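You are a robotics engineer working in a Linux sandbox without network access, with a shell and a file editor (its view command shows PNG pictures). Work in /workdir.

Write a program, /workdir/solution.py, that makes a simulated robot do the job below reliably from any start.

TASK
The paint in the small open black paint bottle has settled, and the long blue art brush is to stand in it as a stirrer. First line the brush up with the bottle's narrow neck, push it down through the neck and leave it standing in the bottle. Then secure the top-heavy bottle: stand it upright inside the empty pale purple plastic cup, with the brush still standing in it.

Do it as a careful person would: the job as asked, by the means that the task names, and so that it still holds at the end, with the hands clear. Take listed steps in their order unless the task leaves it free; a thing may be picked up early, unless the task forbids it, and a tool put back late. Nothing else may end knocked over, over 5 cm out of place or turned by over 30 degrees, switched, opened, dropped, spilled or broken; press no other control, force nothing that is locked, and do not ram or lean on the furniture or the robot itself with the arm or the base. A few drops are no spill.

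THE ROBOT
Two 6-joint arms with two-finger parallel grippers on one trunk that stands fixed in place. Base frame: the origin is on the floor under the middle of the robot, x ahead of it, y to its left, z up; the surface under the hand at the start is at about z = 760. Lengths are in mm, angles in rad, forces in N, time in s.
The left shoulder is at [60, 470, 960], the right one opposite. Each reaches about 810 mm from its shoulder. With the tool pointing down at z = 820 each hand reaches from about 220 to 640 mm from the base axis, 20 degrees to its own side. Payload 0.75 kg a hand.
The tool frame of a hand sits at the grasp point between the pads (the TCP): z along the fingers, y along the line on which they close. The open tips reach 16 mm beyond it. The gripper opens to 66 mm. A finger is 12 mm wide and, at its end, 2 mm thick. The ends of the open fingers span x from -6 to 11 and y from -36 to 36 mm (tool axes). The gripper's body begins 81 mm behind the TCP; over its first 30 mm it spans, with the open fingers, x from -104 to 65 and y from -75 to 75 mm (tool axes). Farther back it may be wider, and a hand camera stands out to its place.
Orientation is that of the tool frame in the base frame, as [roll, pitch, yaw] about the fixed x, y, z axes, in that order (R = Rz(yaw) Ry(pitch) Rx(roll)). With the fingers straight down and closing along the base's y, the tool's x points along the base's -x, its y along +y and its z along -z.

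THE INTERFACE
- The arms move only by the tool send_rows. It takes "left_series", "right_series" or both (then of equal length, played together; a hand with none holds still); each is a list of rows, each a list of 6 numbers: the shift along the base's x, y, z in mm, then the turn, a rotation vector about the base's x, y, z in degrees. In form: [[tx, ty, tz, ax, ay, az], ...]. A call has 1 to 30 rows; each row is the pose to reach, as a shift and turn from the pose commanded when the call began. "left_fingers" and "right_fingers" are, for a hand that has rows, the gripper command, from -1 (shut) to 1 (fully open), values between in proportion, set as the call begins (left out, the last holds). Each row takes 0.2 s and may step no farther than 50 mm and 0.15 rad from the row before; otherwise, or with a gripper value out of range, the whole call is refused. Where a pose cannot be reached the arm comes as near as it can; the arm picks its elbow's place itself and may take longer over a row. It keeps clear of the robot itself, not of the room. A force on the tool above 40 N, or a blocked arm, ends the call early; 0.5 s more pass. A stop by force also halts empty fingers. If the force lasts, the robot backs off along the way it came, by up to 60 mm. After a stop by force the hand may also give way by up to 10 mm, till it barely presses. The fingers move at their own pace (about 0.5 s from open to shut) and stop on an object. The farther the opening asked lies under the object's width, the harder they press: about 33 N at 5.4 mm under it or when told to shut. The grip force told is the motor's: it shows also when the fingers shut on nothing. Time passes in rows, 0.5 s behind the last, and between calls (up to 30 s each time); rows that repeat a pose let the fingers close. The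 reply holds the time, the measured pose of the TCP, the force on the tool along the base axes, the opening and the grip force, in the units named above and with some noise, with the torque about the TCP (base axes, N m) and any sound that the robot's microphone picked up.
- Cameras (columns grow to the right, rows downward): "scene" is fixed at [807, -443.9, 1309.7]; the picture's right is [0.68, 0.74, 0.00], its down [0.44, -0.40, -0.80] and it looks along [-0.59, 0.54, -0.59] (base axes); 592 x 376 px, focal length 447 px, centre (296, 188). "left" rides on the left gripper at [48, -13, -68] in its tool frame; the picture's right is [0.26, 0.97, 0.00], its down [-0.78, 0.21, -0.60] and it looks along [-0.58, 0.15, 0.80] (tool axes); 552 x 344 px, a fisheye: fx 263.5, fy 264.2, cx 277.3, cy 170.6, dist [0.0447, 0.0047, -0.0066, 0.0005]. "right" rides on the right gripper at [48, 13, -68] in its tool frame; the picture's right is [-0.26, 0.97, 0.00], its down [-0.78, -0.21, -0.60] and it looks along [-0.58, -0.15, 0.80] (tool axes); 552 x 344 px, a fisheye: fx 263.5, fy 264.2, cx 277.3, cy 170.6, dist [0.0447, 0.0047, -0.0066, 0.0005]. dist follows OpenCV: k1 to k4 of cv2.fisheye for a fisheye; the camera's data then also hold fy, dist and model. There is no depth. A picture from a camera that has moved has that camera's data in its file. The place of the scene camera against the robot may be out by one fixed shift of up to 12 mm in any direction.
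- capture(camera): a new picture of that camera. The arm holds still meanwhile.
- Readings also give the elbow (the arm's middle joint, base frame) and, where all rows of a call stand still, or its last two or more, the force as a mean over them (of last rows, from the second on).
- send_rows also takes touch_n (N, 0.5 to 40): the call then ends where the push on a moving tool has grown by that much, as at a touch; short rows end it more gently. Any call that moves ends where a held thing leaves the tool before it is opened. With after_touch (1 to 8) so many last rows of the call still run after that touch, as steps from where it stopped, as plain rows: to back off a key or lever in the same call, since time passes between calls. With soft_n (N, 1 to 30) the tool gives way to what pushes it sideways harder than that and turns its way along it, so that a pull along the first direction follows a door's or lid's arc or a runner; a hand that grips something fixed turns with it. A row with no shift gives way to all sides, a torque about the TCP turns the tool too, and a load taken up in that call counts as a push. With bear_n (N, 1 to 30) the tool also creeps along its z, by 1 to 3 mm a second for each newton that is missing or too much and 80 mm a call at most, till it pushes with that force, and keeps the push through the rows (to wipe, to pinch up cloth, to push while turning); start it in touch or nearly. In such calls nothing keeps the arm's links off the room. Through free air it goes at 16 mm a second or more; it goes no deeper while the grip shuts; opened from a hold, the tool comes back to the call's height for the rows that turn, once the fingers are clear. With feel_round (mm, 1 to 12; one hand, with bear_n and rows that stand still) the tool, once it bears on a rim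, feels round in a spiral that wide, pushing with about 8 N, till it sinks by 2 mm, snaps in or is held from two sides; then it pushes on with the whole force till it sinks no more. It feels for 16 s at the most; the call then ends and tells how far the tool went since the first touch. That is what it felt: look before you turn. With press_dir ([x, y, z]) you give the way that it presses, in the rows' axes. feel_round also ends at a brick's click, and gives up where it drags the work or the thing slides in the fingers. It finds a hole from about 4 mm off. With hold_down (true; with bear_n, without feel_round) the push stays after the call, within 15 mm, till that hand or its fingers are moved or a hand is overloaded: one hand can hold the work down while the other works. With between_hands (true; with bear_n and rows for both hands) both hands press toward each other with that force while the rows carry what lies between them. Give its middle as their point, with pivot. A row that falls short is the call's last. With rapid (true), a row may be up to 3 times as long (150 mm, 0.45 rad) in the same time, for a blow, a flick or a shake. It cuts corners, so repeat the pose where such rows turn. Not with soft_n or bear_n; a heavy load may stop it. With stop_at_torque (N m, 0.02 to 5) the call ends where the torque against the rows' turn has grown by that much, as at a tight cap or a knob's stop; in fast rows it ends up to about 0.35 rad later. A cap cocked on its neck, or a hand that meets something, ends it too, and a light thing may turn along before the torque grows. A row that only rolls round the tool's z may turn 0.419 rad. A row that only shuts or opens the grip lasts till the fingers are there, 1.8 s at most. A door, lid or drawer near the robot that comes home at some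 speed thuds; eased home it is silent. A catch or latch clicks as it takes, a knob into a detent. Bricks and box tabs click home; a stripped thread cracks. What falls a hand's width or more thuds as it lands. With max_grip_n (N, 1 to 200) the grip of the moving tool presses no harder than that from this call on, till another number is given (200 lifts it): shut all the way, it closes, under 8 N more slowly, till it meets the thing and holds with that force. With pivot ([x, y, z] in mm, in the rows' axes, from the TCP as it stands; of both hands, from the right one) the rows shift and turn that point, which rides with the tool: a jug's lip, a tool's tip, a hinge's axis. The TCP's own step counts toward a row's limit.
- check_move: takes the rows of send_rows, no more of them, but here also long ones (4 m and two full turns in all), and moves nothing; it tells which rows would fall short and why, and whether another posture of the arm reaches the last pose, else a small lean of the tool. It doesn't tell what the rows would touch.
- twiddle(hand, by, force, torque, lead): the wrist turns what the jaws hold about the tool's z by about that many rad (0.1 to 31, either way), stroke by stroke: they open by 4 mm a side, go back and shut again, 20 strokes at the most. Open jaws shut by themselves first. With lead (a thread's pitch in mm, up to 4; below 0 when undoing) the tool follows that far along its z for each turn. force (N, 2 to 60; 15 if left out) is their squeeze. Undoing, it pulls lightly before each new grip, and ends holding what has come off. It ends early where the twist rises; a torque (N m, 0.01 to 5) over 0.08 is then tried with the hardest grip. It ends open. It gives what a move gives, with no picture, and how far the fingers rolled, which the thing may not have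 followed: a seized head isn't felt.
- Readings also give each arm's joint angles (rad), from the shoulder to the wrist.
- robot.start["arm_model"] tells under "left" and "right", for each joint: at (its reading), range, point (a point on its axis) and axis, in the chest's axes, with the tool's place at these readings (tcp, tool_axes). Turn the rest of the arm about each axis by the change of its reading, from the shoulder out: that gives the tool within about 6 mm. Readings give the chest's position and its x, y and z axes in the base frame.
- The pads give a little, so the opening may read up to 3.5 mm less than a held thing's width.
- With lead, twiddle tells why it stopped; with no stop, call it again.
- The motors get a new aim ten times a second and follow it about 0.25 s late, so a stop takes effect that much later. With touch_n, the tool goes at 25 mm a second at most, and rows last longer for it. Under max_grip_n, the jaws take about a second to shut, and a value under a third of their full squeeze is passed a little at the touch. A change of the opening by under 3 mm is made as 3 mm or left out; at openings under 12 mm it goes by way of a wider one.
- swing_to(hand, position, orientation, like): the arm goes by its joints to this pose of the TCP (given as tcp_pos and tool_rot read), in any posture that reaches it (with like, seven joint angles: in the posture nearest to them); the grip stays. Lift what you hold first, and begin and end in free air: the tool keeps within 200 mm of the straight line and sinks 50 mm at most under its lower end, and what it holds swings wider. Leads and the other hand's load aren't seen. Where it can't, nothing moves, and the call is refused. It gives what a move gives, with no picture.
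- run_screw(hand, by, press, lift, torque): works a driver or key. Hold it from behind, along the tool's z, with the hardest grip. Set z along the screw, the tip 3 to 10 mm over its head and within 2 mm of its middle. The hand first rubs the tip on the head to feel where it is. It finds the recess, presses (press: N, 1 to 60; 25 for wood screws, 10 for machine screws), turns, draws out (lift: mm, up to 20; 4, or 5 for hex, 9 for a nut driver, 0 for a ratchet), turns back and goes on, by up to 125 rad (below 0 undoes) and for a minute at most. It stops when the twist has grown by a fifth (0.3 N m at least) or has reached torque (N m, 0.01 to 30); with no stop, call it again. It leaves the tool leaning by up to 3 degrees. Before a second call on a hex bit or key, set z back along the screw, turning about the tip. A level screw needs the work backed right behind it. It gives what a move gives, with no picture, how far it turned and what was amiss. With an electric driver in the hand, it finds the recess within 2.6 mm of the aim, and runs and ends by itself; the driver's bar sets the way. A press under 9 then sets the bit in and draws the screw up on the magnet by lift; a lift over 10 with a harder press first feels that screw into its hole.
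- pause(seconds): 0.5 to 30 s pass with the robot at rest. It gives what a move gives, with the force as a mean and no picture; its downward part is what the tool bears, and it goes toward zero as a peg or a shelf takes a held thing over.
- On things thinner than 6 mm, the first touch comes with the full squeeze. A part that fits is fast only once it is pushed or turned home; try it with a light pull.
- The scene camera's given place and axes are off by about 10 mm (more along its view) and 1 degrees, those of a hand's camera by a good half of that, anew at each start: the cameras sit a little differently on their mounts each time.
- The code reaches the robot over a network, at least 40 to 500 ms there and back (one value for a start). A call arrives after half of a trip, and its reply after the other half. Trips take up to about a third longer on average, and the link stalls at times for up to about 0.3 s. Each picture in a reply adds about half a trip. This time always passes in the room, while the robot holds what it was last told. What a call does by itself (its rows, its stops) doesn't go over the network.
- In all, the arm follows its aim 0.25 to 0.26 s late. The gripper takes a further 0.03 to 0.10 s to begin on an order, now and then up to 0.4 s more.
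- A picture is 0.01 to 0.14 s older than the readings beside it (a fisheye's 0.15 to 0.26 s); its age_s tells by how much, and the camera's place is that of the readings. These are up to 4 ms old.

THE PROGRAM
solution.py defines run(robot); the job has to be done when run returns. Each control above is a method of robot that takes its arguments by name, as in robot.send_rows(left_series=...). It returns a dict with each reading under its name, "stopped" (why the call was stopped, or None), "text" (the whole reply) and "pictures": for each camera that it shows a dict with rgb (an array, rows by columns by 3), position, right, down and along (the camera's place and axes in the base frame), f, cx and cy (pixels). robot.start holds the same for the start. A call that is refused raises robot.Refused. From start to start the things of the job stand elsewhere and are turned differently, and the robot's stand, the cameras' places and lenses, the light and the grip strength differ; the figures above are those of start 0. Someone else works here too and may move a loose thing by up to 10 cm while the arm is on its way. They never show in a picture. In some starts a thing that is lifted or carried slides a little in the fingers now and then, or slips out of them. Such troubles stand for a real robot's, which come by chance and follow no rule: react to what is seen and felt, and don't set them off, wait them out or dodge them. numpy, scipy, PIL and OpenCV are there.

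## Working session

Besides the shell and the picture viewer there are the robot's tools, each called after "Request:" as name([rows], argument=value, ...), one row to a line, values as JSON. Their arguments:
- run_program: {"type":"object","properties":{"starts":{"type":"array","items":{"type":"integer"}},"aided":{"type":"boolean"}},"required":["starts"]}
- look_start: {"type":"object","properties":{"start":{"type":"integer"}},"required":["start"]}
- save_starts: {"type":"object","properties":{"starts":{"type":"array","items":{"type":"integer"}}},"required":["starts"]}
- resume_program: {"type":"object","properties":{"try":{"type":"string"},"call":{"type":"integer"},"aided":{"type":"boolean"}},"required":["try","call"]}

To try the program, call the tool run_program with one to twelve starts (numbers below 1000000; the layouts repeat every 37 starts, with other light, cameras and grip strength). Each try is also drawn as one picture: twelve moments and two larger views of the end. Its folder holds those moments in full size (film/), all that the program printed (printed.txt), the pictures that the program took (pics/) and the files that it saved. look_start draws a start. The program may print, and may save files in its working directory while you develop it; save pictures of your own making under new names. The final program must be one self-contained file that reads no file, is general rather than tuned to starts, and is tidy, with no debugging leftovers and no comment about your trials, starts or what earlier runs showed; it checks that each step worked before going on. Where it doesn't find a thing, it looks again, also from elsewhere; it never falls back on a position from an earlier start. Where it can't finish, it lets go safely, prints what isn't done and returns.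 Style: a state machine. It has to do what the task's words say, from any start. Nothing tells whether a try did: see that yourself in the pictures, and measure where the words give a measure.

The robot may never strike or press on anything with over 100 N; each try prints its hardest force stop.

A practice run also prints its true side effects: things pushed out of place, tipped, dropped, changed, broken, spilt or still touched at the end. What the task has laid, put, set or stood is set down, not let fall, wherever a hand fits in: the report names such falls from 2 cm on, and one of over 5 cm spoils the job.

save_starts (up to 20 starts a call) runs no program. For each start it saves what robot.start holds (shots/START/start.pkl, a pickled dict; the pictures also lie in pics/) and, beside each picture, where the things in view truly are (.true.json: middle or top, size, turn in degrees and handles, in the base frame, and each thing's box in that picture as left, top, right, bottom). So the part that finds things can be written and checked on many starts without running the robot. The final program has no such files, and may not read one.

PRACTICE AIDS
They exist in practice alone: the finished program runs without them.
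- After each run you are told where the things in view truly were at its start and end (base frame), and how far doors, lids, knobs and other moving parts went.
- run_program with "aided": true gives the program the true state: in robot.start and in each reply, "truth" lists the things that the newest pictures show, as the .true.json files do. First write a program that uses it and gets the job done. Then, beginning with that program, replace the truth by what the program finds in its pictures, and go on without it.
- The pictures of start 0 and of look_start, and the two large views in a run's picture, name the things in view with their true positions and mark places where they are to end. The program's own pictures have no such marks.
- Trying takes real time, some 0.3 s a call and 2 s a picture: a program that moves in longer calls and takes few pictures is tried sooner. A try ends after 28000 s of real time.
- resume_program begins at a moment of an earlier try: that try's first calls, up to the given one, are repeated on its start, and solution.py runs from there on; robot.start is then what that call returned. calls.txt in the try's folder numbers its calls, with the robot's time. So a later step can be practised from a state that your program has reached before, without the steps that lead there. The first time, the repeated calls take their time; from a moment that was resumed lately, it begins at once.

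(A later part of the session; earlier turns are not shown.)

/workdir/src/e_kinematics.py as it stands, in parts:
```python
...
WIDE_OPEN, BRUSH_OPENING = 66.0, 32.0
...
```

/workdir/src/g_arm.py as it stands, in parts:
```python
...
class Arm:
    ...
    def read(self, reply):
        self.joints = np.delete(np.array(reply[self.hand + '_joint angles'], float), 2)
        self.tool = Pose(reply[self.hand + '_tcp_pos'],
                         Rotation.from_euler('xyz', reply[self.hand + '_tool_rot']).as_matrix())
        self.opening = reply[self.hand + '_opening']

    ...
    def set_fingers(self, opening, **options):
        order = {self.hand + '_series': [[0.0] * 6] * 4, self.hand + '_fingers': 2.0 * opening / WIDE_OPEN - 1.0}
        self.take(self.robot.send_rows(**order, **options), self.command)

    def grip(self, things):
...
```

```bash
cd /workdir && cat src/i_plans.py dev/debug.py dev/s
```

```text
# ---------------------------------------------------------------- choosing poses and ways

NECK_TOP, INNER_FLOOR = BOTTLE.high, 4.0
BRUSH_HOVER, CUP_HOVER, LOW_CARRY = NECK_TOP + 55.0, CUP.high + 28.0, 16.0
NECK_GRIP = np.array([9.0, 0.0, 5.0])
NECK_GRIP_HEIGHT = 84.0
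AZIMUTHS = np.radians(np.arange(-180.0, 180.0, 10.0))


def brush_grip(brush, height, lean, side, roll):
    """The tool pose that pinches a lying brush `height` mm from its tip, the lower fingertip on the table.

    The hand leans along the brush by `lean` and across it by `roll`; `side` 1 has its camera toward the tip.
    """
    axes = turn(roll * brush.axis) @ aimed(bearing(brush.axis), np.pi / 2 + lean) * [side, side, 1.0]
    corners = np.array(list(itertools.product((8.0, -1.5), (-BRUSH_OPENING / 2, BRUSH_OPENING / 2), (TIP_Z,))))
    place = flat(brush.at(height) - axes @ [PAD_X, 0.0, TIP_Z - BRUSH_LYING / 2])
    return Pose(place + (TABLE - (corners @ axes[2]).min()) * UP, axes)


def neck_grip(foot, azimuth, pitch):
    """The tool pose that holds a bottle by its neck, with the lower edge of the pads just over its shoulder."""
    axes = aimed(azimuth, pitch)
    return Pose(foot + NECK_GRIP_HEIGHT * UP - axes @ NECK_GRIP, axes)


def upright(tool, held, foot, azimuth=None):
    """The tool pose that stands a held thing (tool frame) upright on a point, turned to an azimuth if given."""
    axes = turn(turn_between(tool.axes @ held.axis, UP)) @ tool.axes
    if azimuth is not None:
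        axes = about(2, azimuth - bearing(axes[:, 2])) @ axes
    return Pose(foot - axes @ held.origin, axes)


def looking_down(hand, place):
    """The posture with the fingers straight down at a place (its y counted toward the hand's own side)."""
    return postures(hand, [Pose(place * [1.0, -SIDE[hand], 1.0], aimed(0.0, np.pi / 2))])[0, 0]


class Planner:
    """Rates poses by reach and clearance, and finds ways between them."""

    def __init__(self):
        self.room = Room([], [])
        self.random = np.random.default_rng(0)
        self.whim = 0.0

    def rate(self, hand, moves, obstacles, opening=WIDE_OPEN, steady=True, way=None):
        """The cost and postures of each move (a list of poses).  What cannot be done costs infinity.

        A `steady` move is steered in straight lines, so its wrist must stay bent the same way.
        """
        joints = postures(hand, [pose for move in moves for pose in move]).reshape(2, len(moves), -1, 6)
        bent = np.abs(joints[..., 4])
        stretch = norm(arm_frames(hand, joints)[2] - shoulder(hand)).max(-1)
        spare = np.minimum(joints - LOWEST, HIGHEST - joints).min((-1, -2))
        cost = 0.5 * np.maximum(stretch - 520.0, 0.0) + 150.0 * np.maximum(bent.max(-1) - 1.6, 0.0)
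        possible = (stretch < 590.0) & (bent.max(-1) < 1.8)
        if steady:
            cost += 100.0 * np.maximum(0.55 - bent.min(-1), 0.0) + 200.0 * np.maximum(0.25 - spare, 0.0)
            possible &= (bent.min(-1) > 0.25) & (np.abs(np.diff(joints, axis=2)).max((-1, -2), initial=0.0) < 1.6)
        cost += 4.0 * np.abs(joints[..., 3]).max(-1) + self.whim * self.random.random(cost.shape)
        if way is not None:
            possible[1 - way] = False
        cost[~possible] = np.inf
        gaps = self.room.clearance(arm_balls(hand, joints[possible], opening), obstacles, True).min(-1)
        cost[possible] += np.where(gaps > 6.0, 1.5 * np.maximum(40.0 - gaps, 0.0), np.inf)
        best = np.argmin(cost, 0), np.arange(len(moves))
        return cost[best], joints[best]

    def brush_hover(self, hand, tool, held, bottle, obstacles):
        """The cost and postures of the best way to hold the brush over the bottle and push it down."""
        moves = []
        for azimuth in AZIMUTHS:
            low = upright(tool, held, bottle.at(INNER_FLOOR), azimuth)
            moves.append([low.shifted((BRUSH_HOVER - INNER_FLOOR) * UP), low, backed_off(low, 70.0)])
        cost, joints = self.rate(hand, moves, obstacles, BRUSH_OPENING)
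        return cost.min(), joints[np.argmin(cost)]

    def brush_grips(self, brush, obstacles):
        """The (cost, hand, grip, first posture) of each way to hold the brush that can be reached, best first."""
        holds = list(itertools.product((130.0, 143.0, 156.0, 170.0), np.radians([-30.0, -15.0, 0.0, 12.0, 24.0]),
                                       (1.0, -1.0)))
        grips = [(*hold, roll) for hold in holds for roll in (-0.3, -0.15, 0.0, 0.15, 0.3)]
        moves = [[backed_off(pose, 90.0), pose] for pose in (brush_grip(brush, *grip) for grip in grips)]
        height, lean, side, roll = np.transpose(grips)
        unease = 0.02 * (height - 148.0) ** 2 + 60.0 * lean ** 2 + 15.0 * (side < 0.0) + 250.0 * roll ** 2
        options = []
        for hand in HANDS:
            costs, joints = self.rate(hand, moves, obstacles, BRUSH_OPENING)
            costs += unease
            best = np.argmin(costs.reshape(len(holds), -1), 1) + 5 * np.arange(len(holds))
            options += [(costs[k], hand, grips[k], joints[k, 0]) for k in best if np.isfinite(costs[k])]
        return sorted(options, key=lambda option: option[0])

    def brush_pick(self, grips, brush, bottle, cup):
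        """The best of the grips on the brush that reaches the bottle, with the cost of the whole."""
        best = (np.inf, None, None, None)
        for cost, hand, grip, first in grips:
            if cost < best[0]:
                pose = brush_grip(brush, *grip)
                cost += self.brush_hover(hand, pose, brush.moved(pose.inverse()), bottle, thing_balls([bottle, cup]))[0]
            if cost < best[0]:
                best = (cost, hand, grip, first)
        return best

    def bottle_carry(self, bottle, foot, rise, bystanders):
        """The best (cost, hand, grip azimuth, pitch, end azimuth, first posture) to stand the bottle on a point.

        The bottle is carried `rise` mm over the table.
        """
        options = [(np.inf, None, None, None, None, None)]
        for hand, pitch in itertools.product(HANDS, np.radians([12.0, 20.0])):
            grips = [neck_grip(bottle.origin, azimuth, pitch) for azimuth in AZIMUTHS]
            costs, joints = self.rate(hand, [[backed_off(grip, 90.0), grip, grip.shifted(rise * UP)] for grip in grips],
                                      thing_balls(bystanders))
            for k in np.argsort(costs)[:min(6, np.isfinite(costs).sum())]:
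                held = bottle.moved(grips[k].inverse())
                cost, end = self.bottle_way(hand, joints[k, 2], held, foot, rise, bystanders)
                options.append((costs[k] + cost, hand, AZIMUTHS[k], pitch, end, joints[k, 0]))
        return min(options, key=lambda option: option[0])

    def bottle_way(self, hand, start, held, foot, rise, bystanders):
        """The cost and azimuth of the best way on from a posture that holds the bottle to stand it on a point."""
        tool = tool_pose(hand, start)
        changes = np.radians(np.arange(-60.0, 61.0, 10.0))
        moves = []
        for change in changes:
            low = upright(tool, held, foot, bearing(tool.axes[:, 2]) + change)
            high = low.shifted((TABLE + rise - foot[2]) * UP)
            moves.append([*(between(tool, high, share) for share in np.linspace(0.0, 1.0, 7)),
                          low, backed_off(low, 70.0)])
        others = [thing for thing in bystanders if thing and norm(flat(thing.origin - foot)) > 1.0]
        costs, joints = self.rate(hand, moves, thing_balls(others), way=int(start[4] < 0.0))
        costs += 8.0 * np.abs(changes)
        return costs.min(), bearing(tool.axes[:, 2]) + changes[np.argmin(costs)]

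    def bare_spots(self, bottle, bystanders):
        """Places to which the bottle can be carried low over bare table, the nearest first."""
        shifts = np.array([distance * heading(azimuth) for distance in (35.0, 60.0, 90.0, 130.0) for azimuth in AZIMUTHS[::2]])
        others = thing_balls(bystanders) * [1.0, 1.0, 0.0, 1.0]
        for spot in bottle.origin + shifts:
            way = bottle.origin + np.linspace(0.3, 1.0, 8)[:, None] * (spot - bottle.origin)
            bare, gaps = self.room.bare_around(way), ball_gaps(np.insert(flat(way), 3, BOTTLE.widest, 1), others)
            if bare.min() > 22.0 and bare[-1] > 35.0 and gaps.min() > 20.0 and gaps[-1] > 40.0:
                yield spot

    def bottle_shift(self, bottle, cup, brush):
        """The best (cost, place, carry) to move the bottle so that the rest of the job is within reach.

        `brush` is None if it already stands in the bottle.
        """
        grips = brush and self.brush_grips(brush, thing_balls([cup]))[:24]
        best = (np.inf, None, None)
        for spot in self.bare_spots(bottle, [cup, brush]):
            moved, cost = Thing(BOTTLE, spot, UP), 0.5 * norm(spot - bottle.origin)
            if brush and cost < best[0] and self.brush_pick(grips, brush, moved, cup)[0] + cost < best[0]:
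                cost += self.brush_pick(self.brush_grips(brush, thing_balls([moved, cup])), brush, moved, cup)[0]
            elif brush:
                continue
            if cost < best[0]:
                carry = self.bottle_carry(bottle, spot, LOW_CARRY, [cup, brush])
                cost += carry[0] + self.bottle_carry(moved, cup.at(CUP_FLOOR), CUP_HOVER, [cup])[0]
                best = min(best, (cost, spot, carry), key=lambda option: option[0])
        return best

    def viewpoints(self, arm, marks, screens, obstacles):
        """Two postures, well apart, from which a hand's camera sees the marks past the screens; or None."""
        centre = (marks.min(0) + marks.max(0)) / 2
        slants = [(True, -0.2), (True, -0.05), (True, 0.12), (False, 0.9), (False, 1.05), (False, 1.2)]
        poses = []
        for azimuth, (camera_up, pitch), distance in itertools.product(AZIMUTHS, slants, (190.0, 230.0, 280.0)):
            axes = aimed(azimuth, pitch, camera_up)
            camera = arm.mount.place * [1.0, 0.0, 1.0]
            poses.append(Pose(centre - axes @ (camera + distance * np.array([-np.sin(0.6), 0.0, np.cos(0.6)])), axes))
        costs, joints = self.rate(arm.hand, [[pose] for pose in poses], obstacles + [0.0, 0.0, 0.0, 12.0], steady=False)
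        usable = np.flatnonzero(np.isfinite(costs))
        costs, joints, sights = costs[usable], joints[usable, 0], np.zeros((len(usable), 3))
        for k, pose in enumerate(poses[k] for k in usable):
            eye = pose.apply(arm.mount.place)
            rays = np.insert(eye + np.linspace(0.1, 1.0, 19)[:, None, None] * (marks - eye), 3, 0.0, -1)
            seen = arm.blank.sees(pose.inverse().apply(marks)) & (ball_gaps(rays, screens).min(0) > 0.0)
            sights[k] = centre - eye
            costs[k] += (150.0 * np.mean(~seen) + 0.15 * norm(sights[k])
                         + 60.0 * max(unit(sights[k])[2] + 0.42, 0.0))
        apart = np.abs(np.sin(bearing(sights)[:, None] - bearing(sights)))
        pairs = (costs[:, None] + costs + 120.0 * np.maximum(0.9 - apart, 0.0)
                 + 5.0 * np.abs(joints[:, None] - joints).max(-1, initial=0.0))
        pairs[apart < 0.45] = np.inf
        if not np.isfinite(pairs).any():
            return None
        return [joints[k] for k in np.unravel_index(np.argmin(pairs), pairs.shape)]

    def route(self, arm, goal, obstacles):
        """Postures by which an arm can swing to a goal posture through free air, or None."""
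        def gaps_of(joints):
            return self.room.clearance(arm_balls(arm.hand, joints, arm.opening, arm.load), obstacles)

        ends = np.array([arm.joints, goal])
        end_gaps, end_places = gaps_of(ends), arm_frames(arm.hand, ends)[0]
        shares = np.linspace(0.0, 1.0, 18)[:, None]
        for count in (0, 16, 26, 26, 36):
            stops = ends[0] + np.clip(self.random.uniform(-0.5, 1.5, (200, 1)), 0.0, 1.0) * (ends[1] - ends[0])
            stops += self.random.normal(0.0, [0.2, 0.05, 0.2, 0.2, 0.25, 0.2], (200, 6))
            stops[:, 1] -= self.random.uniform(0.0, 0.6, 200)
            stops = np.clip(stops, LOWEST, np.minimum(HIGHEST, [9.0, 9.0, 2.6, 9.0, 1.7, 9.0]))
            nodes = np.vstack([ends, stops[gaps_of(stops) > 50.0][:count]])
            first, second = np.triu_indices(len(nodes), 1)
            paths = nodes[first, None] + shares * (nodes[second] - nodes[first])[:, None]
            places = arm_frames(arm.hand, paths)[0]
            wanted = np.minimum(45.0, (end_gaps + 0.25 * norm(places[..., None, :] - end_places)).min(-1))
            short = np.maximum(wanted - gaps_of(paths), 0.0).max(1)
            stray = norm(places - (places[:, :1] + shares * (places[:, -1:] - places[:, :1]))).max(1)
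            sink = places[:, [0, -1], 2].min(1) - places[..., 2].min(1)
            lengths = np.zeros((len(nodes), len(nodes)))
            lengths[first, second] = ((np.abs(paths[:, -1] - paths[:, 0]).max(1) + 0.5 + 0.2 * short)
                                      * (short < (12.0 if count else 4.0)) * (stray < 160.0) * (sink < 35.0))
            distances, onward = dijkstra(lengths, directed=False, indices=1, return_predecessors=True)
            if np.isfinite(distances[0]):
                way = [onward[0]]
                while way[-1] != 1:
                    way.append(onward[way[-1]])
                return nodes[way]
        return None




# ======== debug
import pickle, time, traceback
np.set_printoptions(linewidth=200,suppress=True,precision=1)
DBG={'n':0,'truth':{},'log':[],'job':None}
def dlog(*a):
    with open('debug.txt','a') as f: print(*a,file=f)
def canvas(v,k=2): return cv2.resize((255*np.clip(v.colour[:,:,::-1]/255.,0,1)**0.7).astype(np.uint8),None,fx=k,fy=k,interpolation=cv2.INTER_CUBIC)
class Spy:
    def __init__(s,r): s.r=r; s.start=r.start; s.Refused=r.Refused; s.calls=0; s.note(r.start)
    def note(s,r):
        for t in r.get('truth') or []: DBG['truth'][t['name']]=t
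        if 'time' in r: DBG['time']=r['time']
    def __getattr__(s,name):
        def call(**kw):
            r=getattr(s.r,name)(**kw); s.calls+=1; s.note(r); DBG['call']=s.calls
            if name=='capture' and DBG.get('savepics'): cv2.imwrite(f'p{s.calls}.png',r['pictures'][kw['camera']]['rgb'][:,:,::-1])
            if name=='capture': DBG['pic']=(s.calls,kw['camera'],{k:v for k,v in r['pictures'][kw['camera']].items() if k!='rgb'})
            else:
                extra=[l for l in r['text'].split('\n') if not l.startswith(('time','left_','right_','chest','left joints','right joints'))]
                if extra: dlog('   TEXT',s.calls,extra)
                f=max(norm(np.array(r[h+'_force'])) for h in HANDS)
                if f>32: dlog('   FORCE',s.calls,round(f))
            return r
        return call
_look=Eyes.look
def look(s,c):
    v=_look(s,c); v.pic=DBG['pic']; v.opening=s.arms[c].opening if c in s.arms else None; return v
Eyes.look=look
def vinfo(v): return dict(pic=v.pic,given=(v.given.place,v.given.axes),pose=(v.pose.place,v.pose.axes),tool=v.tool and (v.tool.place,v.tool.axes),opening=v.opening,wood=v.wood,drift=(v.drift.place,v.drift.axes))
def tinfo(t): return t and (t.shape.name,t.origin,t.axis,t.standing,t.support)
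_measure=measure
def measure(views,base,other=None,hidden=WHOLE):
    rec=dict(base=tinfo(base),other=tinfo(other),hidden=hidden,out=None,truth=dict(DBG['truth']))
    try:
        out=_measure(views,base,other,hidden); rec['out']=[tinfo(t) for t in out]
        s=' '.join(f'{t.shape.name} {t.origin} sup {t.support:.2f}' for t in out)
        if other: s+=f' offset {out[1].origin-out[0].origin} tilt {np.degrees(out[1].axis[:2])}'
        else: v=views[0]; e=v.pose@v.given.inverse(); s+=f' hand err {e.apply(v.pivot)-v.pivot} {np.degrees(turn_vector(e.axes))}'
        dlog(f"  M{len(DBG['log'])}",[v.pic[0] for v in views],s)
        if other and DBG['truth']:
            N={'bottle':'black paint bottle','cup':'plastic cup','brush':'art brush'}; H={'bottle':48,'cup':36.5,'brush':112.5}
            a,b=(DBG['truth'].get(N[t.shape.name]) for t in out)
            if a and b: dlog('      true centre diff',np.subtract(b['centre'],a['centre']),'measured',out[1].at(H[other.shape.name])-out[0].at(H[base.shape.name]),'tilts',a.get('tilt'),b.get('tilt'))
        return out
    except Setback as e:
        dlog(f"  M{len(DBG['log'])}",[v.pic[0] for v in views],'FAILED',e); raise
    finally:
        rec['views']=[vinfo(v) for v in views]; DBG['log'].append(rec)
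def trace(cls,name,fmt):
    f=getattr(cls,name)
    def g(s,*a,**k):
        t0=time.process_time(); r=f(s,*a,**k); m=fmt(s,a,r)
        if m is not None: dlog(f"  [{DBG.get('call')}] {name}",m,f'({time.process_time()-t0:.1f}s)' if time.process_time()-t0>1 else '')
        return r
    setattr(cls,name,g)
trace(Arm,'move',lambda s,a,r:f'{s.hand[0]} to {a[0].place} err {s.tool.place-a[0].place}')
trace(Arm,'swing',lambda s,a,r:f'{s.hand[0]} {np.round(a[0]*100).astype(int)} at {s.tool.place} err {s.tool.place-tool_pose(s.hand,a[0]).place}')
trace(Arm,'set_fingers',lambda s,a,r:f'{s.hand[0]} {a[0]} -> {s.opening}')
trace(Job,'ease_down',lambda s,a,r:f'{a[0]} -> {np.array(r)}')
import sys
def top(): return sys._getframe(3).f_code.co_name!='bottle_shift'
trace(Planner,'brush_pick',lambda s,a,r:f'{r[0]:.0f} {r[1]} {np.round(r[2] or 0,2).tolist()}' if top() else None)
trace(Planner,'bottle_carry',lambda s,a,r:f'{r[0]:.0f} {r[1]} {np.round([x or 0 for x in r[2:5]],2).tolist()}' if top() else None)
trace(Planner,'bottle_shift',lambda s,a,r:f'{r[0]:.0f} {r[1]}')
trace(Arm,'touch_down',lambda s,a,r:f'{r and round(r,1)}')
trace(Planner,'viewpoints',lambda s,a,r:f'{r is not None}')
trace(Eyes,'calibrate',lambda s,a,r:f'{a[0].mount.place-a[0].nominal_mount.place}')
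for _n in [n for n in vars(Job) if n in ('survey','pick_brush','line_up','push_down','check_brush','lift_bottle','lower_bottle','check_end','recover','shift_bottle','carry_bottle','put_bottle_back','lay_brush_down','finish')]:
    def _w(f,n):
        def g(s):
            dlog(f"== {n} call {DBG.get('call')} t {DBG.get('time')}")
            with open(f"state_{DBG.get('call') or 0}.pkl",'wb') as fh: PK(fh).dump((n,s))
            try: r=f(s)
            except Exception as e: dlog('!!',type(e).__name__,e); raise
            if n=='survey': dlog('  ',[(t.shape.name,t.origin.round().tolist()[:2],round(float(t.support),2)) for t in (s.bottle,s.cup,s.brush) if t]); np.save('room.npy',(s.planner.room.distance==0).sum(2))
            return r
        g.__name__=n; return g
    setattr(Job,_n,_w(getattr(Job,_n),_n))
class PK(pickle.Pickler):
    def persistent_id(s,o):
        if isinstance(o,Spy): return 'ROBOT'
        if isinstance(o,Shape): return o.name.upper()
        if isinstance(o,type) and globals().get(o.__name__) is o and o.__module__==Job.__module__: return o.__name__
class UP_(pickle.Unpickler):
    def persistent_load(s,k): return DBG['robot'] if k=='ROBOT' else globals()[k]
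def run(robot):
    import os
    spy=DBG['robot']=Spy(robot)
    try:
        if robot.start['time']>0.5:
            f=open('/workdir/dev/resume.txt').read().strip(); n,job=UP_(open(f,'rb')).load(); spy.calls=DBG['call']=int(f.split('_')[-1][:-4]); job.run(getattr(job,n))
        else: job=Job(spy); job.run(job.survey)
    finally: pickle.dump(DBG['log'],open('log.pkl','wb'))
#!/bin/bash
# short summary of runs
for d in /workdir/runs/$1*; do echo "#### $(basename $d)"; grep -v -E '\] (swing|move|ease_down|set_fingers|viewpoints|calibrate)|hand err' $d/debug.txt | sed -E 's/ +/ /g; s/(bottle|cup|brush) \[[^]]*\] sup/\1/g; s/true centre diff/T/; s/measured/M/' | cut -c1-200; done
```

```bash
cd /workdir && cat src/j_job.py
```

```text
# ---------------------------------------------------------------- the job

LOOKOUTS = np.array([(340.0, 110.0, 1070.0), (400.0, 330.0, 1070.0)])
OTHER_LOOKOUTS = np.array([(420.0, 150.0, 1060.0), (300.0, 40.0, 1060.0), (450.0, 240.0, 1080.0), (280.0, 220.0, 1080.0)])
PARKING = np.array([300.0, 430.0, 1110.0])
MOST_SETBACKS, MOST_SHIFTS = 12, 3
AWKWARD = 160.0


class Job:
    """The state machine.  Each state is a method that returns the next state, or None at the end.

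    A step that fails raises Setback, which leads to `recover` and from there to a new survey.
    """

    def __init__(self, robot):
        self.robot = robot
        self.arms = {hand: Arm(robot, hand) for hand in HANDS}
        for hand, arm in self.arms.items():
            arm.partner = self.arms[OTHER[hand]]
        self.eyes, self.planner = Eyes(robot, self.arms), Planner()
        self.bottle = self.cup = self.brush = None
        self.holder = self.arms['right']
        self.observer = self.viewpoints = None
        self.target = self.taken_at = self.arm_error = None
        self.room_known = self.brush_stands = self.bottle_placed = self.done = False
        self.setbacks = self.setbacks_with_load = self.shifts = 0

    def run(self, state):
        while state:
            try:
                state = state()
            except (Setback, self.robot.Refused, ValueError) as trouble:
                print(f'{state.__name__}: {trouble}')
                self.setbacks += 1
                self.setbacks_with_load += 1
                self.planner.whim = min(8.0 * (self.setbacks - 1), 50.0)
                state = self.recover if self.setbacks <= MOST_SETBACKS + 5 else None
        if self.done:
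            print('The brush stands in the bottle, and the bottle stands in the cup.')
        elif self.brush_stands:
            print('Not done: the bottle was not seen to stand in the cup with the brush in it.')
        else:
            print('Not done: the brush does not stand in the bottle, and the bottle is not in the cup.')

    # ------------------------------------------------------------ getting about

    def holds(self, shape):
        return any(thing.shape is shape for thing in self.holder.load)

    def loose_things(self):
        return [thing for thing in (self.bottle, self.cup, self.brush) if thing and not self.holds(thing.shape)]

    def obstacles(self, arm):
        return np.vstack([thing_balls(self.loose_things()), arm.partner.balls() + [0.0, 0.0, 0.0, 10.0]])

    def travel(self, arm, goal):
        """Swing an arm to a posture, clear of everything known."""
        if np.abs(goal - arm.joints).max() > 0.05:
            route = self.planner.route(arm, goal, self.obstacles(arm))
            if route is None:
                raise Setback(f'the {arm.hand} arm finds no free way')
            for joints in route:
                arm.swing(joints)
            arm.rest()
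        arm.haven = arm.tool

    def park(self, arm):
        self.travel(arm, looking_down(arm.hand, PARKING))

    def look_over_table(self, arm):
        """Pictures from a free hand's lookouts, with some more of them after each setback."""
        places = [*LOOKOUTS, *self.planner.random.permutation(OTHER_LOOKOUTS)[:min(self.setbacks, 2)]]
        views = []
        arm.set_fingers(WIDE_OPEN)
        for joints in (looking_down(arm.hand, place) for place in places):
            if ball_gaps(arm_balls(arm.hand, joints, WIDE_OPEN), self.obstacles(arm)).min() > 35.0:
                self.travel(arm, joints)
                views.append(self.eyes.look(arm.hand))
        if arm.blank is None:
            self.eyes.calibrate(arm, views)
        self.park(arm)
        return views

    # ------------------------------------------------------------ taking hold

    def sight_grip(self, thing, grip_of, leeway):
        """Look at a thing on the table with the holder's camera, within `leeway` mm of where it is expected.

        Gives the grip on it, and the thing, in the frame of that arm's readings.
        """
        arm = self.holder
        view = self.eyes.look(arm.hand)
        found, = measure([view], thing)
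        if norm(flat(found.middle - thing.middle)) > leeway:
            raise Setback(f'the {thing.shape.name} has moved')
        truly, wanted = view.pose @ arm.mount.inverse(), grip_of(found)
        grip = Pose(view.tool.place + wanted.place - truly.place, wanted.axes @ truly.axes.T @ view.tool.axes)
        return grip, found.moved(grip @ wanted.inverse())

    def close_in(self, hand, first, opening, thing, grip_of, distances):
        """Bring a hand to each distance before its grip on a thing, looking after each step."""
        arm = self.holder = self.arms[hand]
        self.park(arm.partner)
        arm.set_fingers(opening)
        self.travel(arm, first)
        grip, thing = self.sight_grip(thing, grip_of, 50.0)
        for distance in distances:
            arm.go(backed_off(grip, distance), 12.0, 2.0 + 0.1 * distance)
            grip, thing = self.sight_grip(thing, grip_of, 22.0)
        self.setbacks_with_load = 0
        return grip, thing

    def take_bottle(self, hand, azimuth, pitch, first):
        """Grip the standing bottle by its neck."""
        def grip_of(found):
            return neck_grip(found.origin, azimuth, pitch)

        grip, bottle = self.close_in(hand, first, WIDE_OPEN, self.bottle, grip_of, (45.0, 0.0))
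        arm = self.holder
        for _ in range(3):
            if (np.abs((grip.place - arm.tool.place) @ arm.tool.axes) < [2.0, 2.0, 4.0]).all():
                break
            arm.go(grip, 6.0, 2.0)
            grip, bottle = self.sight_grip(bottle, grip_of, 22.0)
        riders = [Thing(BRUSH, bottle.at(INNER_FLOOR), bottle.axis)] if self.brush_stands else []
        arm.grip([thing.moved(arm.tool.inverse()) for thing in (bottle, *riders)])
        self.taken_at, self.arm_error = arm.tool, bottle.origin - self.bottle.origin

    def stand_bottle(self, pose):
        """Lower the held bottle until it stands at a tool pose, and let it go."""
        arm = self.holder
        height = arm.touch_down(pose)
        if height is None or height > 9.0:
            raise Setback('the bottle did not come to stand where it should')
        arm.let_go(WIDE_OPEN)

    # ------------------------------------------------------------ watching from the side

    def post_observer(self, observer, marks, screens, keep_out=np.zeros((0, 4))):
        """Choose two viewpoints from which a free hand sees the marks, and take it to the first."""
        observer.set_fingers(WIDE_OPEN)
        self.observer = observer
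        self.viewpoints = self.planner.viewpoints(observer, marks, screens, np.vstack([self.obstacles(observer), keep_out]))
        if self.viewpoints is None:
            raise Setback('there is no place from which to watch')
        self.travel(observer, self.viewpoints[0])

    def watch_holder(self, marks, bystanders):
        """Post the free hand to watch the holder, clear of its way down to the target."""
        arm = self.holder
        low = self.over_target(INNER_FLOOR)
        sweep = postures(arm.hand, [arm.tool, between(arm.tool, low, 0.5), low, backed_off(low, 70.0)])
        sweep = sweep[int(arm.joints[4] < 0.0)]
        holder = arm_balls(arm.hand, sweep[np.isfinite(sweep[:, 0])], WIDE_OPEN)
        column = thing_balls([thing.moved(pose) for thing in arm.load for pose in (arm.tool, low)])
        screens = np.vstack([holder[:, 2 * len(FINGER_BALLS):].reshape(-1, 4), thing_balls(bystanders)])
        self.post_observer(arm.partner, marks, screens, np.vstack([holder.reshape(-1, 4), column + [0.0, 0.0, 0.0, 20.0]]))

    def watch_standing(self, base, bystanders):
        """Unless a hand is watching already, post one to look at a thing with the brush standing in it."""
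        if self.viewpoints is None:
            observer = self.arms['left' if base.origin[1] > 0.0 else 'right']
            self.post_observer(observer, base.at(np.arange(10.0, 200.0, 10.0)), thing_balls(bystanders))

    def two_views(self):
        """Pictures from both viewpoints of the observer."""
        first, then = self.eyes.look(self.observer.hand), self.holder.tool
        self.viewpoints.reverse()
        self.travel(self.observer, self.viewpoints[0])
        if self.holder.load:
            first.drift = then @ self.holder.tool.inverse()
        return [first, self.eyes.look(self.observer.hand)]

    def observe(self, base):
        """Measure the held thing against the one it goes into, which becomes `target` in the holder's frame.

        Gives the offset between their feet and the held thing's tilt.
        """
        arm = self.holder
        held = arm.load[0].moved(arm.tool)
        below_fingers = -np.inf, (arm.tool.place - held.origin) @ held.axis - (22.0 if held.shape is BRUSH else 14.0)
        guess = held.moved(Pose(base.origin - self.target.origin))
        seen_base, seen = measure(self.two_views(), base, guess, below_fingers)
        if norm(flat(seen_base.origin - base.origin)) > 35.0:
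            raise Setback(f'the {base.shape.name} has moved')
        fix = arm.tool.inverse() @ arm.tool.turned(turn_between(held.axis, seen.axis), arm.tool.place)
        arm.load = [thing.moved(fix) for thing in arm.load]
        offset = seen.origin - seen_base.origin
        self.target = base.moved(Pose(arm.tool.apply(arm.load[0].origin) - offset - base.origin))
        return offset, norm(turn_between(seen.axis, UP))

    def see_brush_in(self, base, floor):
        """Check that the brush stands on a floor inside a thing and comes out at the height of the neck."""
        views = self.two_views()
        guess = Thing(BRUSH, base.at(floor), UP)
        seen_base, brush = measure(views, base, guess, (NECK_TOP + 6.0, np.inf))
        brush = brush.moved(Pose(base.origin - seen_base.origin))
        at_neck = brush.at((base.at(NECK_TOP) - brush.origin)[2] / brush.axis[2])
        if (norm(flat(at_neck - base.origin)) > 0.4 * base.shape.widest or brush.origin[2] > TABLE + 25.0
                or brush.axis[2] < 0.96):
            raise Setback(f'the brush does not stand in the {base.shape.name}')
        self.brush = brush
        return views, at_neck + seen_base.origin - base.origin

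    def over_target(self, height):
        return upright(self.holder.tool, self.holder.load[0], self.target.at(height))

    def ease_down(self, height):
        """Lower the held thing to a height over the target, turning the wrist to keep its foot on the axis.

        Gives how far the foot is then beside that point and over it.
        """
        arm = self.holder
        wrist, foot = arm.tool.apply([0.0, 0.0, -HAND_LENGTH]), arm.tool.apply(arm.load[0].origin)
        lever = np.cross(np.eye(3), foot - wrist).T[:2]
        goal = arm.tool.turned(np.linalg.pinv(lever) @ (self.target.origin - foot)[:2], wrist)
        arm.move(goal.shifted((self.target.at(height) - goal.apply(arm.load[0].origin))[2] * UP), 5.0)
        miss = arm.tool.apply(arm.load[0].origin) - self.target.at(height)
        return norm(flat(miss)), miss[2]

    # ------------------------------------------------------------ states: finding the things

    def survey(self):
        """Look over the table from several places, find the things, and choose the next step."""
        self.viewpoints, views = None, []
        for arm in self.arms.values():
            if not arm.load:
                if not self.holds(BOTTLE):
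                    self.park(arm.partner)
                views += self.look_over_table(arm)
        views.append(self.eyes.look('scene'))
        wanted = [shape for shape in (CUP, BOTTLE, BRUSH)
                  if not self.holds(shape) and not (shape is BRUSH and self.brush_stands)]
        found = find_on_table(views, wanted)
        if CUP not in found:
            raise Setback('the cup is not to be seen')
        self.cup = found[CUP]
        if self.holds(BOTTLE):
            return self.carry_bottle
        if self.bottle_placed and not (BOTTLE in found and 40.0 < norm(found[BOTTLE].origin - self.cup.origin) < 200.0):
            self.bottle = Thing(BOTTLE, self.cup.at(CUP_FLOOR), UP)
            self.brush = Thing(BRUSH, self.bottle.at(INNER_FLOOR), UP)
            return self.check_end
        if BOTTLE not in found:
            raise Setback('the bottle is not to be seen standing')
        self.bottle, self.bottle_placed = found[BOTTLE], False
        if self.holds(BRUSH):
            return self.line_up if self.setbacks_with_load < 3 else self.lay_brush_down
        if not self.room_known:
            if BRUSH not in found:
                raise Setback('the brush is not to be seen')
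            self.planner.room, self.room_known = Room(views, found.values()), True
        self.brush = found.get(BRUSH, Thing(BRUSH, self.bottle.at(INNER_FLOOR), UP))
        return self.pick_brush if BRUSH in found else self.check_brush

    def shift_bottle(self):
        """Stand the bottle a little way off, where the rest of the job is within reach."""
        self.shifts += 1
        cost, place, carry = self.planner.bottle_shift(self.bottle, self.cup, None if self.brush_stands else self.brush)
        if not np.isfinite(cost):
            self.shifts = MOST_SHIFTS
            raise Setback('there is no better place for the bottle')
        _, hand, azimuth, pitch, end, first = carry
        self.take_bottle(hand, azimuth, pitch, first)
        arm = self.holder
        arm.go(arm.tool.shifted(LOW_CARRY * UP), 6.0, 3.0)
        pose = upright(arm.tool, arm.load[0], place + self.arm_error, end)
        arm.go(pose.shifted(LOW_CARRY * UP), 8.0)
        self.taken_at = pose
        self.stand_bottle(pose)
        self.bottle = Thing(BOTTLE, place, UP)
        return self.survey

    # ------------------------------------------------------------ states: the brush goes into the bottle

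    def pick_brush(self):
        grips = self.planner.brush_grips(self.brush, thing_balls([self.bottle, self.cup]))
        cost, hand, grip, first = self.planner.brush_pick(grips, self.brush, self.bottle, self.cup)
        if cost > AWKWARD and self.shifts < MOST_SHIFTS:
            return self.shift_bottle
        if not np.isfinite(cost):
            raise Setback('no hand can take the brush to the bottle')
        pose, brush = self.close_in(hand, first, BRUSH_OPENING, self.brush,
                                    lambda found: brush_grip(found, *grip), (45.0, 15.0))
        arm = self.holder
        for opening in (16.0, None):
            if arm.touch_down(pose) is None:
                raise Setback('the fingers did not reach the table')
            if opening:
                arm.set_fingers(opening)
        held = brush.moved(pose.inverse())
        held.origin += np.array([PAD_X, 0.0, TIP_Z - BRUSH_LYING]) - held.at(grip[0])
        arm.grip([held])
        self.taken_at = arm.tool
        arm.go(arm.tool.shifted(130.0 * UP), 15.0, 20.0)
        return self.line_up

    def line_up(self):
        """Hold the brush upright with its tip just over the middle of the neck."""
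        arm = self.holder
        cost, joints = self.planner.brush_hover(arm.hand, arm.tool, arm.load[0], self.bottle,
                                                thing_balls([self.bottle, self.cup]))
        if not np.isfinite(cost):
            return self.lay_brush_down
        self.park(arm.partner)
        self.travel(arm, joints[0])
        self.target = self.bottle
        arm.go(self.over_target(NECK_TOP + 40.0))
        self.watch_holder(self.bottle.at(np.r_[10:100:10, 150:260:12]), [self.cup])
        for _ in range(5):
            offset, tilt = self.observe(self.bottle)
            if norm(flat(offset)) < 4.0 and tilt < 0.04 and offset[2] < NECK_TOP + 26.0:
                return self.push_down
            if offset[2] < NECK_TOP + 10.0:
                arm.go(arm.tool.shifted((NECK_TOP + 20.0 - offset[2]) * UP), 10.0)
            arm.go(self.over_target(NECK_TOP + 16.0), 10.0, 2.0)
        raise Setback('the brush does not settle over the neck')

    def push_down(self):
        """Push the brush through the neck and down to the floor of the bottle, and let it go."""
        arm = self.holder
        for height in (9.0, 7.0, 6.0, 5.5, 5.0):
            if self.ease_down(NECK_TOP + height)[0] < 1.2 and height < 8.0:
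                break
        for height in (-3.0, -10.0, -18.0, -28.0):
            if self.ease_down(NECK_TOP + height)[1] > 6.0:
                raise Setback('the brush is held up at the neck')
        arm.rest()
        offset, _ = self.observe(self.bottle)
        if norm(flat(offset)) > 7.0 or offset[2] > NECK_TOP - 10.0:
            raise Setback('the brush is not in the neck')
        height = arm.touch_down(self.over_target(INNER_FLOOR))
        if height is not None and height > 12.0:
            raise Setback('the brush is held up on its way down')
        arm.let_go(WIDE_OPEN)
        self.brush = Thing(BRUSH, self.bottle.at(INNER_FLOOR), UP)
        return self.check_brush

    def check_brush(self):
        self.brush_stands = False
        self.watch_standing(self.bottle, [self.cup])
        self.see_brush_in(self.bottle, INNER_FLOOR)
        self.brush_stands = True
        return self.lift_bottle

    # ------------------------------------------------------------ states: the bottle goes into the cup

    def lift_bottle(self):
        cost, hand, azimuth, pitch, _, first = self.planner.bottle_carry(
            self.bottle, self.cup.at(CUP_FLOOR), CUP_HOVER, [self.cup])
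        if cost > AWKWARD and self.shifts < MOST_SHIFTS:
            return self.shift_bottle
        if not np.isfinite(cost):
            raise Setback('no hand can take the bottle to the cup')
        self.take_bottle(hand, azimuth, pitch, first)
        return self.carry_bottle

    def carry_bottle(self):
        """Hold the bottle upright just over the middle of the cup."""
        arm = self.holder
        arm.go(arm.tool.shifted((self.taken_at.place[2] + CUP_HOVER - arm.tool.place[2]) * UP), 10.0)
        cost, end = self.planner.bottle_way(arm.hand, arm.joints, arm.load[0], self.cup.at(CUP_FLOOR), CUP_HOVER, [])
        if not np.isfinite(cost):
            return self.put_bottle_back
        self.target = self.cup.moved(Pose(self.arm_error))
        arm.go(upright(arm.tool, arm.load[0], self.target.at(CUP_HOVER), end), 12.0)
        arm.haven = arm.tool
        self.watch_holder(self.cup.at(np.arange(10.0, 180.0, 10.0)), [])
        for _ in range(5):
            offset, tilt = self.observe(self.cup)
            if norm(flat(offset)) < 5.0 and tilt < 0.05:
                return self.lower_bottle
            arm.go(self.over_target(CUP.high + 14.0), 10.0, 2.0)
        raise Setback('the bottle does not settle over the cup')

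    def lower_bottle(self):
        self.holder.go(self.over_target(CUP.high + 7.0), 6.0, 2.5)
        self.stand_bottle(self.over_target(CUP_FLOOR))
        self.bottle, self.bottle_placed = Thing(BOTTLE, self.cup.at(CUP_FLOOR), UP), True
        self.brush = Thing(BRUSH, self.bottle.at(INNER_FLOOR), UP)
        return self.check_end

    def check_end(self):
        """Check that the neck stands over the middle of the cup with the brush in it."""
        self.watch_standing(self.cup, [])
        views, at_neck = self.see_brush_in(self.cup, CUP_FLOOR + INNER_FLOOR)
        foot = flat(at_neck) + (TABLE + CUP_FLOOR) * UP
        if max(likeness(view, BOTTLE, foot[None], UP, (CUP.high, np.inf))[0] for view in views) < 0.35:
            raise Setback('the bottle does not show in the cup')
        self.done = True
        return self.finish

    # ------------------------------------------------------------ states: setbacks and the end

    def recover(self):
        """Bring the hands back into free air, and start again from what is to be seen."""
        for arm in self.arms.values():
            arm.withdraw()
        giving_up = self.done or self.setbacks > MOST_SETBACKS
        if self.holds(BOTTLE) and (giving_up or self.setbacks_with_load > 1 or not self.brush_stands):
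            return self.put_bottle_back
        if giving_up:
            return self.lay_brush_down if self.holds(BRUSH) else self.finish
        return self.survey

    def put_bottle_back(self):
        arm = self.holder
        self.park(arm.partner)
        arm.go(self.taken_at.shifted((arm.tool.place - self.taken_at.place)[2] * UP), 12.0)
        self.stand_bottle(self.taken_at)
        return self.recover

    def lay_brush_down(self):
        """Lay the brush down where it was taken, or as near there as the other things allow."""
        arm = self.holder
        shifts = [distance * heading(azimuth) for distance in (0.0, 30.0, 60.0) for azimuth in AZIMUTHS[::4]]
        poses = [self.taken_at.shifted(shift) for shift in shifts]
        obstacles = thing_balls(self.loose_things())
        costs, joints = self.planner.rate(arm.hand, [[pose.shifted(110.0 * UP), pose] for pose in poses], obstacles,
                                          BRUSH_OPENING)
        gaps = np.array([ball_gaps(thing_balls([self.brush.moved(Pose(shift))]), obstacles).min() for shift in shifts])
        best = np.argmin(costs + 0.5 * norm(np.array(shifts)) + 20.0 * np.maximum(20.0 - gaps, 0.0))
        if not np.isfinite(costs[best]):
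            raise Setback('there is no room to lay the brush down')
        self.park(arm.partner)
        self.travel(arm, joints[best, 0])
        arm.touch_down(poses[best])
        arm.let_go(BRUSH_OPENING)
        return self.recover

    def finish(self):
        for arm in (self.holder.partner, self.holder):
            self.park(arm)
        return None


def run(robot):
    job = Job(robot)
    job.run(job.survey)
```

```bash
cd /workdir && python - <<'E'
import re
s=open('src/g_arm.py').read()
s=s.replace("""        order = {self.hand + '_series': [[0.0] * 6] * 4, self.hand + '_fingers': 2.0 * opening / WIDE_OPEN - 1.0}
""","""        order = {self.hand + '_series': [[0.0] * 6] * 4,
                 self.hand + '_fingers': min(2.0 * opening / WIDE_OPEN - 1.0, 1.0)}
""")
open('src/g_arm.py','w').write(s)
E
cat dev/m.py dev/rem.py dev/lib.py; head -40 runs/018_start12/debug.txt | cut -c1-220
```

```text
exec(open('/workdir/dev/lib.py').read())
ims=[]
for m in sys.argv[2:]:
    r,vs=record(sys.argv[1],int(m),True)
    ts=[mkthing(t) for t in (r['out'] or [r['base'],r['other']]) if t]
    for v in vs: ims.append(overlay(v,[t if t.standing else t.moved(v.drift) for t in ts],2)[:, 100:-100])
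if len(ims)>2: ims=[cv2.resize(i,None,fx=.75,fy=.75,interpolation=cv2.INTER_AREA) for i in ims]
tile(ims,2 if len(ims)>1 else 1)
exec(open('/workdir/dev/lib.py').read())
N={'bottle':'black paint bottle','cup':'plastic cup','brush':'art brush'}; H={'bottle':48,'cup':36.5,'brush':112.5}
ims=[]
for m in sys.argv[2:]:
    r,vs=record(sys.argv[1],int(m)); base,other=mkthing(r['base']),mkthing(r['other'])
    try: out=measure(vs,base,other,r['hidden'])
    except Setback as e: print(m,e); out=[t for t in (base,other) if t]
    print(m,[(t.origin.round(1).tolist(),round(float(t.support),2)) for t in out])
    if other and r['truth']:
        a,b=(r['truth'].get(N[t.shape.name]) for t in out); print('  true',np.subtract(b['centre'],a['centre']),'meas',out[1].at(H[other.shape.name])-out[0].at(H[base.shape.name]),np.degrees(out[1].axis[:2]))
    for v in vs: ims.append(overlay(v,[t if t.standing else t.moved(v.drift) for t in out],2)[:, 200:-200])
if len(ims)>2: ims=[cv2.resize(i,None,fx=.65,fy=.65,interpolation=cv2.INTER_AREA) for i in ims]
tile(ims,min(len(ims),4))
import glob,pickle,json,sys,time
for f in sorted(glob.glob('/workdir/src/*.py')): exec(compile(open(f).read(),f,'exec'))
np.set_printoptions(linewidth=200,suppress=True,precision=2)
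def shot(s): return pickle.load(open(f'/workdir/shots/{s}/start.pkl','rb'))
def truth(s):
    T={}
    for c in ['scene','left','right']:
        for t in json.load(open(f'/workdir/shots/{s}/pics/000_{c}.true.json'))['things']: T.setdefault(t['name'],t)
    return T
def loadpic(f):
    p=json.load(open(f+'.json')); p['rgb']=cv2.imread(f+'.png')[:,:,::-1]; return p
def rpose(r,h): return Pose(r[h+'_tcp_pos'],Rotation.from_euler('xyz',r[h+'_tool_rot']).as_matrix())
def canvas(v,k=2): return cv2.resize((255*np.clip(v.colour[:,:,::-1]/255.,0,1)**0.7).astype(np.uint8),None,fx=k,fy=k,interpolation=cv2.INTER_CUBIC)
def dots(im,px,col,k=2,r=1):
    for p in px:
        if np.abs(p).max()<5000: cv2.circle(im,(int((p[0]+.5)*k*8-4),int((p[1]+.5)*k*8-4)),r*8,col,-1,cv2.LINE_AA,3)
def handview(pic,tool,opening,mount=None):
    v=View(pic); nominal=tool.inverse()@v.given
    if mount is None: mount,q=fit_mount([(v,opening)],nominal); v.mq=q
    v.mount=mount; v.given=v.pose=tool@mount; v.pivot=tool.place; v.slack=(10.,0.06); v.mask(finger_cover(v,tool,opening)); return v
def overlay(v,things,k=2):
    im=canvas(v,k); m=cv2.resize(v.valid,None,fx=k,fy=k)<0.5; im[m]=im[m]*0.7+np.array([60,0,0])
    for t in things:
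        p,n=t.outline(v.pose.place,4.); 
        if len(p): dots(im,v.project(p),(0,255,0),k)
    return im
def tile(ims,cols,f='/workdir/dev/g.png'):
    H=max(i.shape[0] for i in ims);W=max(i.shape[1] for i in ims); ims=[cv2.copyMakeBorder(i,0,H-i.shape[0],0,W-i.shape[1],0) for i in ims]
    while len(ims)%cols: ims.append(ims[0]*0)
    cv2.imwrite(f,np.vstack([np.hstack(ims[i:i+cols]) for i in range(0,len(ims),cols)]))
SH={'bottle':BOTTLE,'cup':CUP,'brush':BRUSH}
def mkthing(t): 
    if t is None: return None
    x=Thing(SH[t[0]],t[1],t[2],t[3]); x.support=t[4]; return x
def mkview(run,i,final=False):
    n,cam,meta=i['pic']; caps=[int(l.split()[0]) for l in open(run+'/calls.txt') if l.strip().endswith('capture')]; f=[x for x in sorted(glob.glob(f'{run}/pics/*.png')) if '/000_' not in x][caps.index(n)-len(caps)]
    p=dict(meta); p['rgb']=cv2.imread(f)[:,:,::-1]; v=View(p,i['wood']); v.given=Pose(*i['given']); v.pose=Pose(*i['pose']) if final else v.given; v.drift=Pose(*i['drift'])
    if i['tool']:
        v.tool=Pose(*i['tool']); v.pivot=v.tool.place; v.slack=(10.,.06); v.mask(finger_cover(v,v.tool,i['opening']))
    return v
def record(run,m,final=False):
    run=run if run.startswith('/') else glob.glob(f'/workdir/runs/{run}*')[0]
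    r=pickle.load(open(run+'/log.pkl','rb'))[m]; return r,[mkview(run,i,final) for i in r['views']]
== survey call None t 0.0
  [1] swing l [ 17 -37 178   0 173  17] at [ 300.   430.2 1114.4] err [-0.   0.2  4.4] 
  [3] set_fingers r 66.0 -> 66.1 
  [4] swing r [ 91  35 105   0 174  91] at [ 338.3 -109.9 1079.9] err [-1.7  0.1  9.9] 
  [7] swing r [ 39   3 151   0 161  39] at [ 399.7 -328.3 1072.7] err [-0.3  1.7  2.7] 
  [9] calibrate [-0.2  0.1  0.6] 
  [10] swing r [ 17 -37 178   0 173  17] at [ 299.9 -429.5 1114. ] err [-0.1  0.5  4. ] 
  [12] set_fingers l 66.0 -> 66.1 
  [13] swing l [ 91  35 105   0 174  91] at [ 341.   110.3 1070.1] err [1.  0.3 0.1] 
  [16] swing l [ 39   3 151   0 161  39] at [ 400.4  329.1 1074. ] err [ 0.4 -0.9  4. ] 
  [18] calibrate [ 1.5 -0.9 -8.7] 
  [19] swing l [ 17 -37 178   0 173  17] at [ 299.8  429.3 1114.1] err [-0.2 -0.7  4.1] 
   [('bottle', [437.0, 85.0], 0.88), ('cup', [319.0, 19.0], 0.93), ('brush', [393.0, -155.0], 0.7)]
== pick_brush call 21 t 20.3
  [21] brush_pick 126 right [130.0, -0.26, 1.0, 0.0] 
  [22] set_fingers r 32.0 -> 31.9 
  [23] swing r [ 84  60 137  22 100 -90] at [385.5 -49.6 865. ] err [ 0.2 -0.6  0.5] 
  M0 [25] brush [ 391.4 -119.8  764.7] sup 0.93 hand err [-0.1 -1.  14.4] [4.8 0.1 0.1]
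  [26] move r to [387.5   2.5 807.4] err [ 0.9 -0.7 -0.1] 
  M1 [28] brush [ 392.8 -149.7  764.7] sup 0.88 hand err [-0.   0.8 -0.2] [ 3.6  0.1 -0. ]
!! Setback the brush has moved
== recover call 28 t 30.5
  [29] set_fingers r 32.0 -> 31.9 
  [30] move r to [389.3  -9.4 872.7] err [ 0.9  0.8 -1. ] 
!! Refused 1.003030303030303 is not a number from -1 to 1
== recover call 31 t 35.6
  [32] set_fingers r 32.0 -> 31.9 
!! Refused 1.003030303030303 is not a number from -1 to 1
== recover call 32 t 37.1
  [33] set_fingers r 32.0 -> 31.9 
!! Refused 1.003030303030303 is not a number from -1 to 1
== recover call 33 t 38.6
  [34] set_fingers r 32.0 -> 31.9 
!! Refused 1.003030303030303 is not a number from -1 to 1
== recover call 34 t 40.1
  [35] set_fingers r 32.0 -> 31.9 
!! Refused 1.003030303030303 is not a number from -1 to 1
== recover call 35 t 41.7
  [36] set_fingers r 32.0 -> 31.9 
!! Refused 1.003030303030303 is not a number from -1 to 1
```

```bash
cd /workdir && python dev/m.py 018_start12 0 1 2 >/dev/null 2>&1; ls -la dev/g.png
```

```text
-rw-r--r-- 1 agent agent 1571452 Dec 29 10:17 dev/g.png
```

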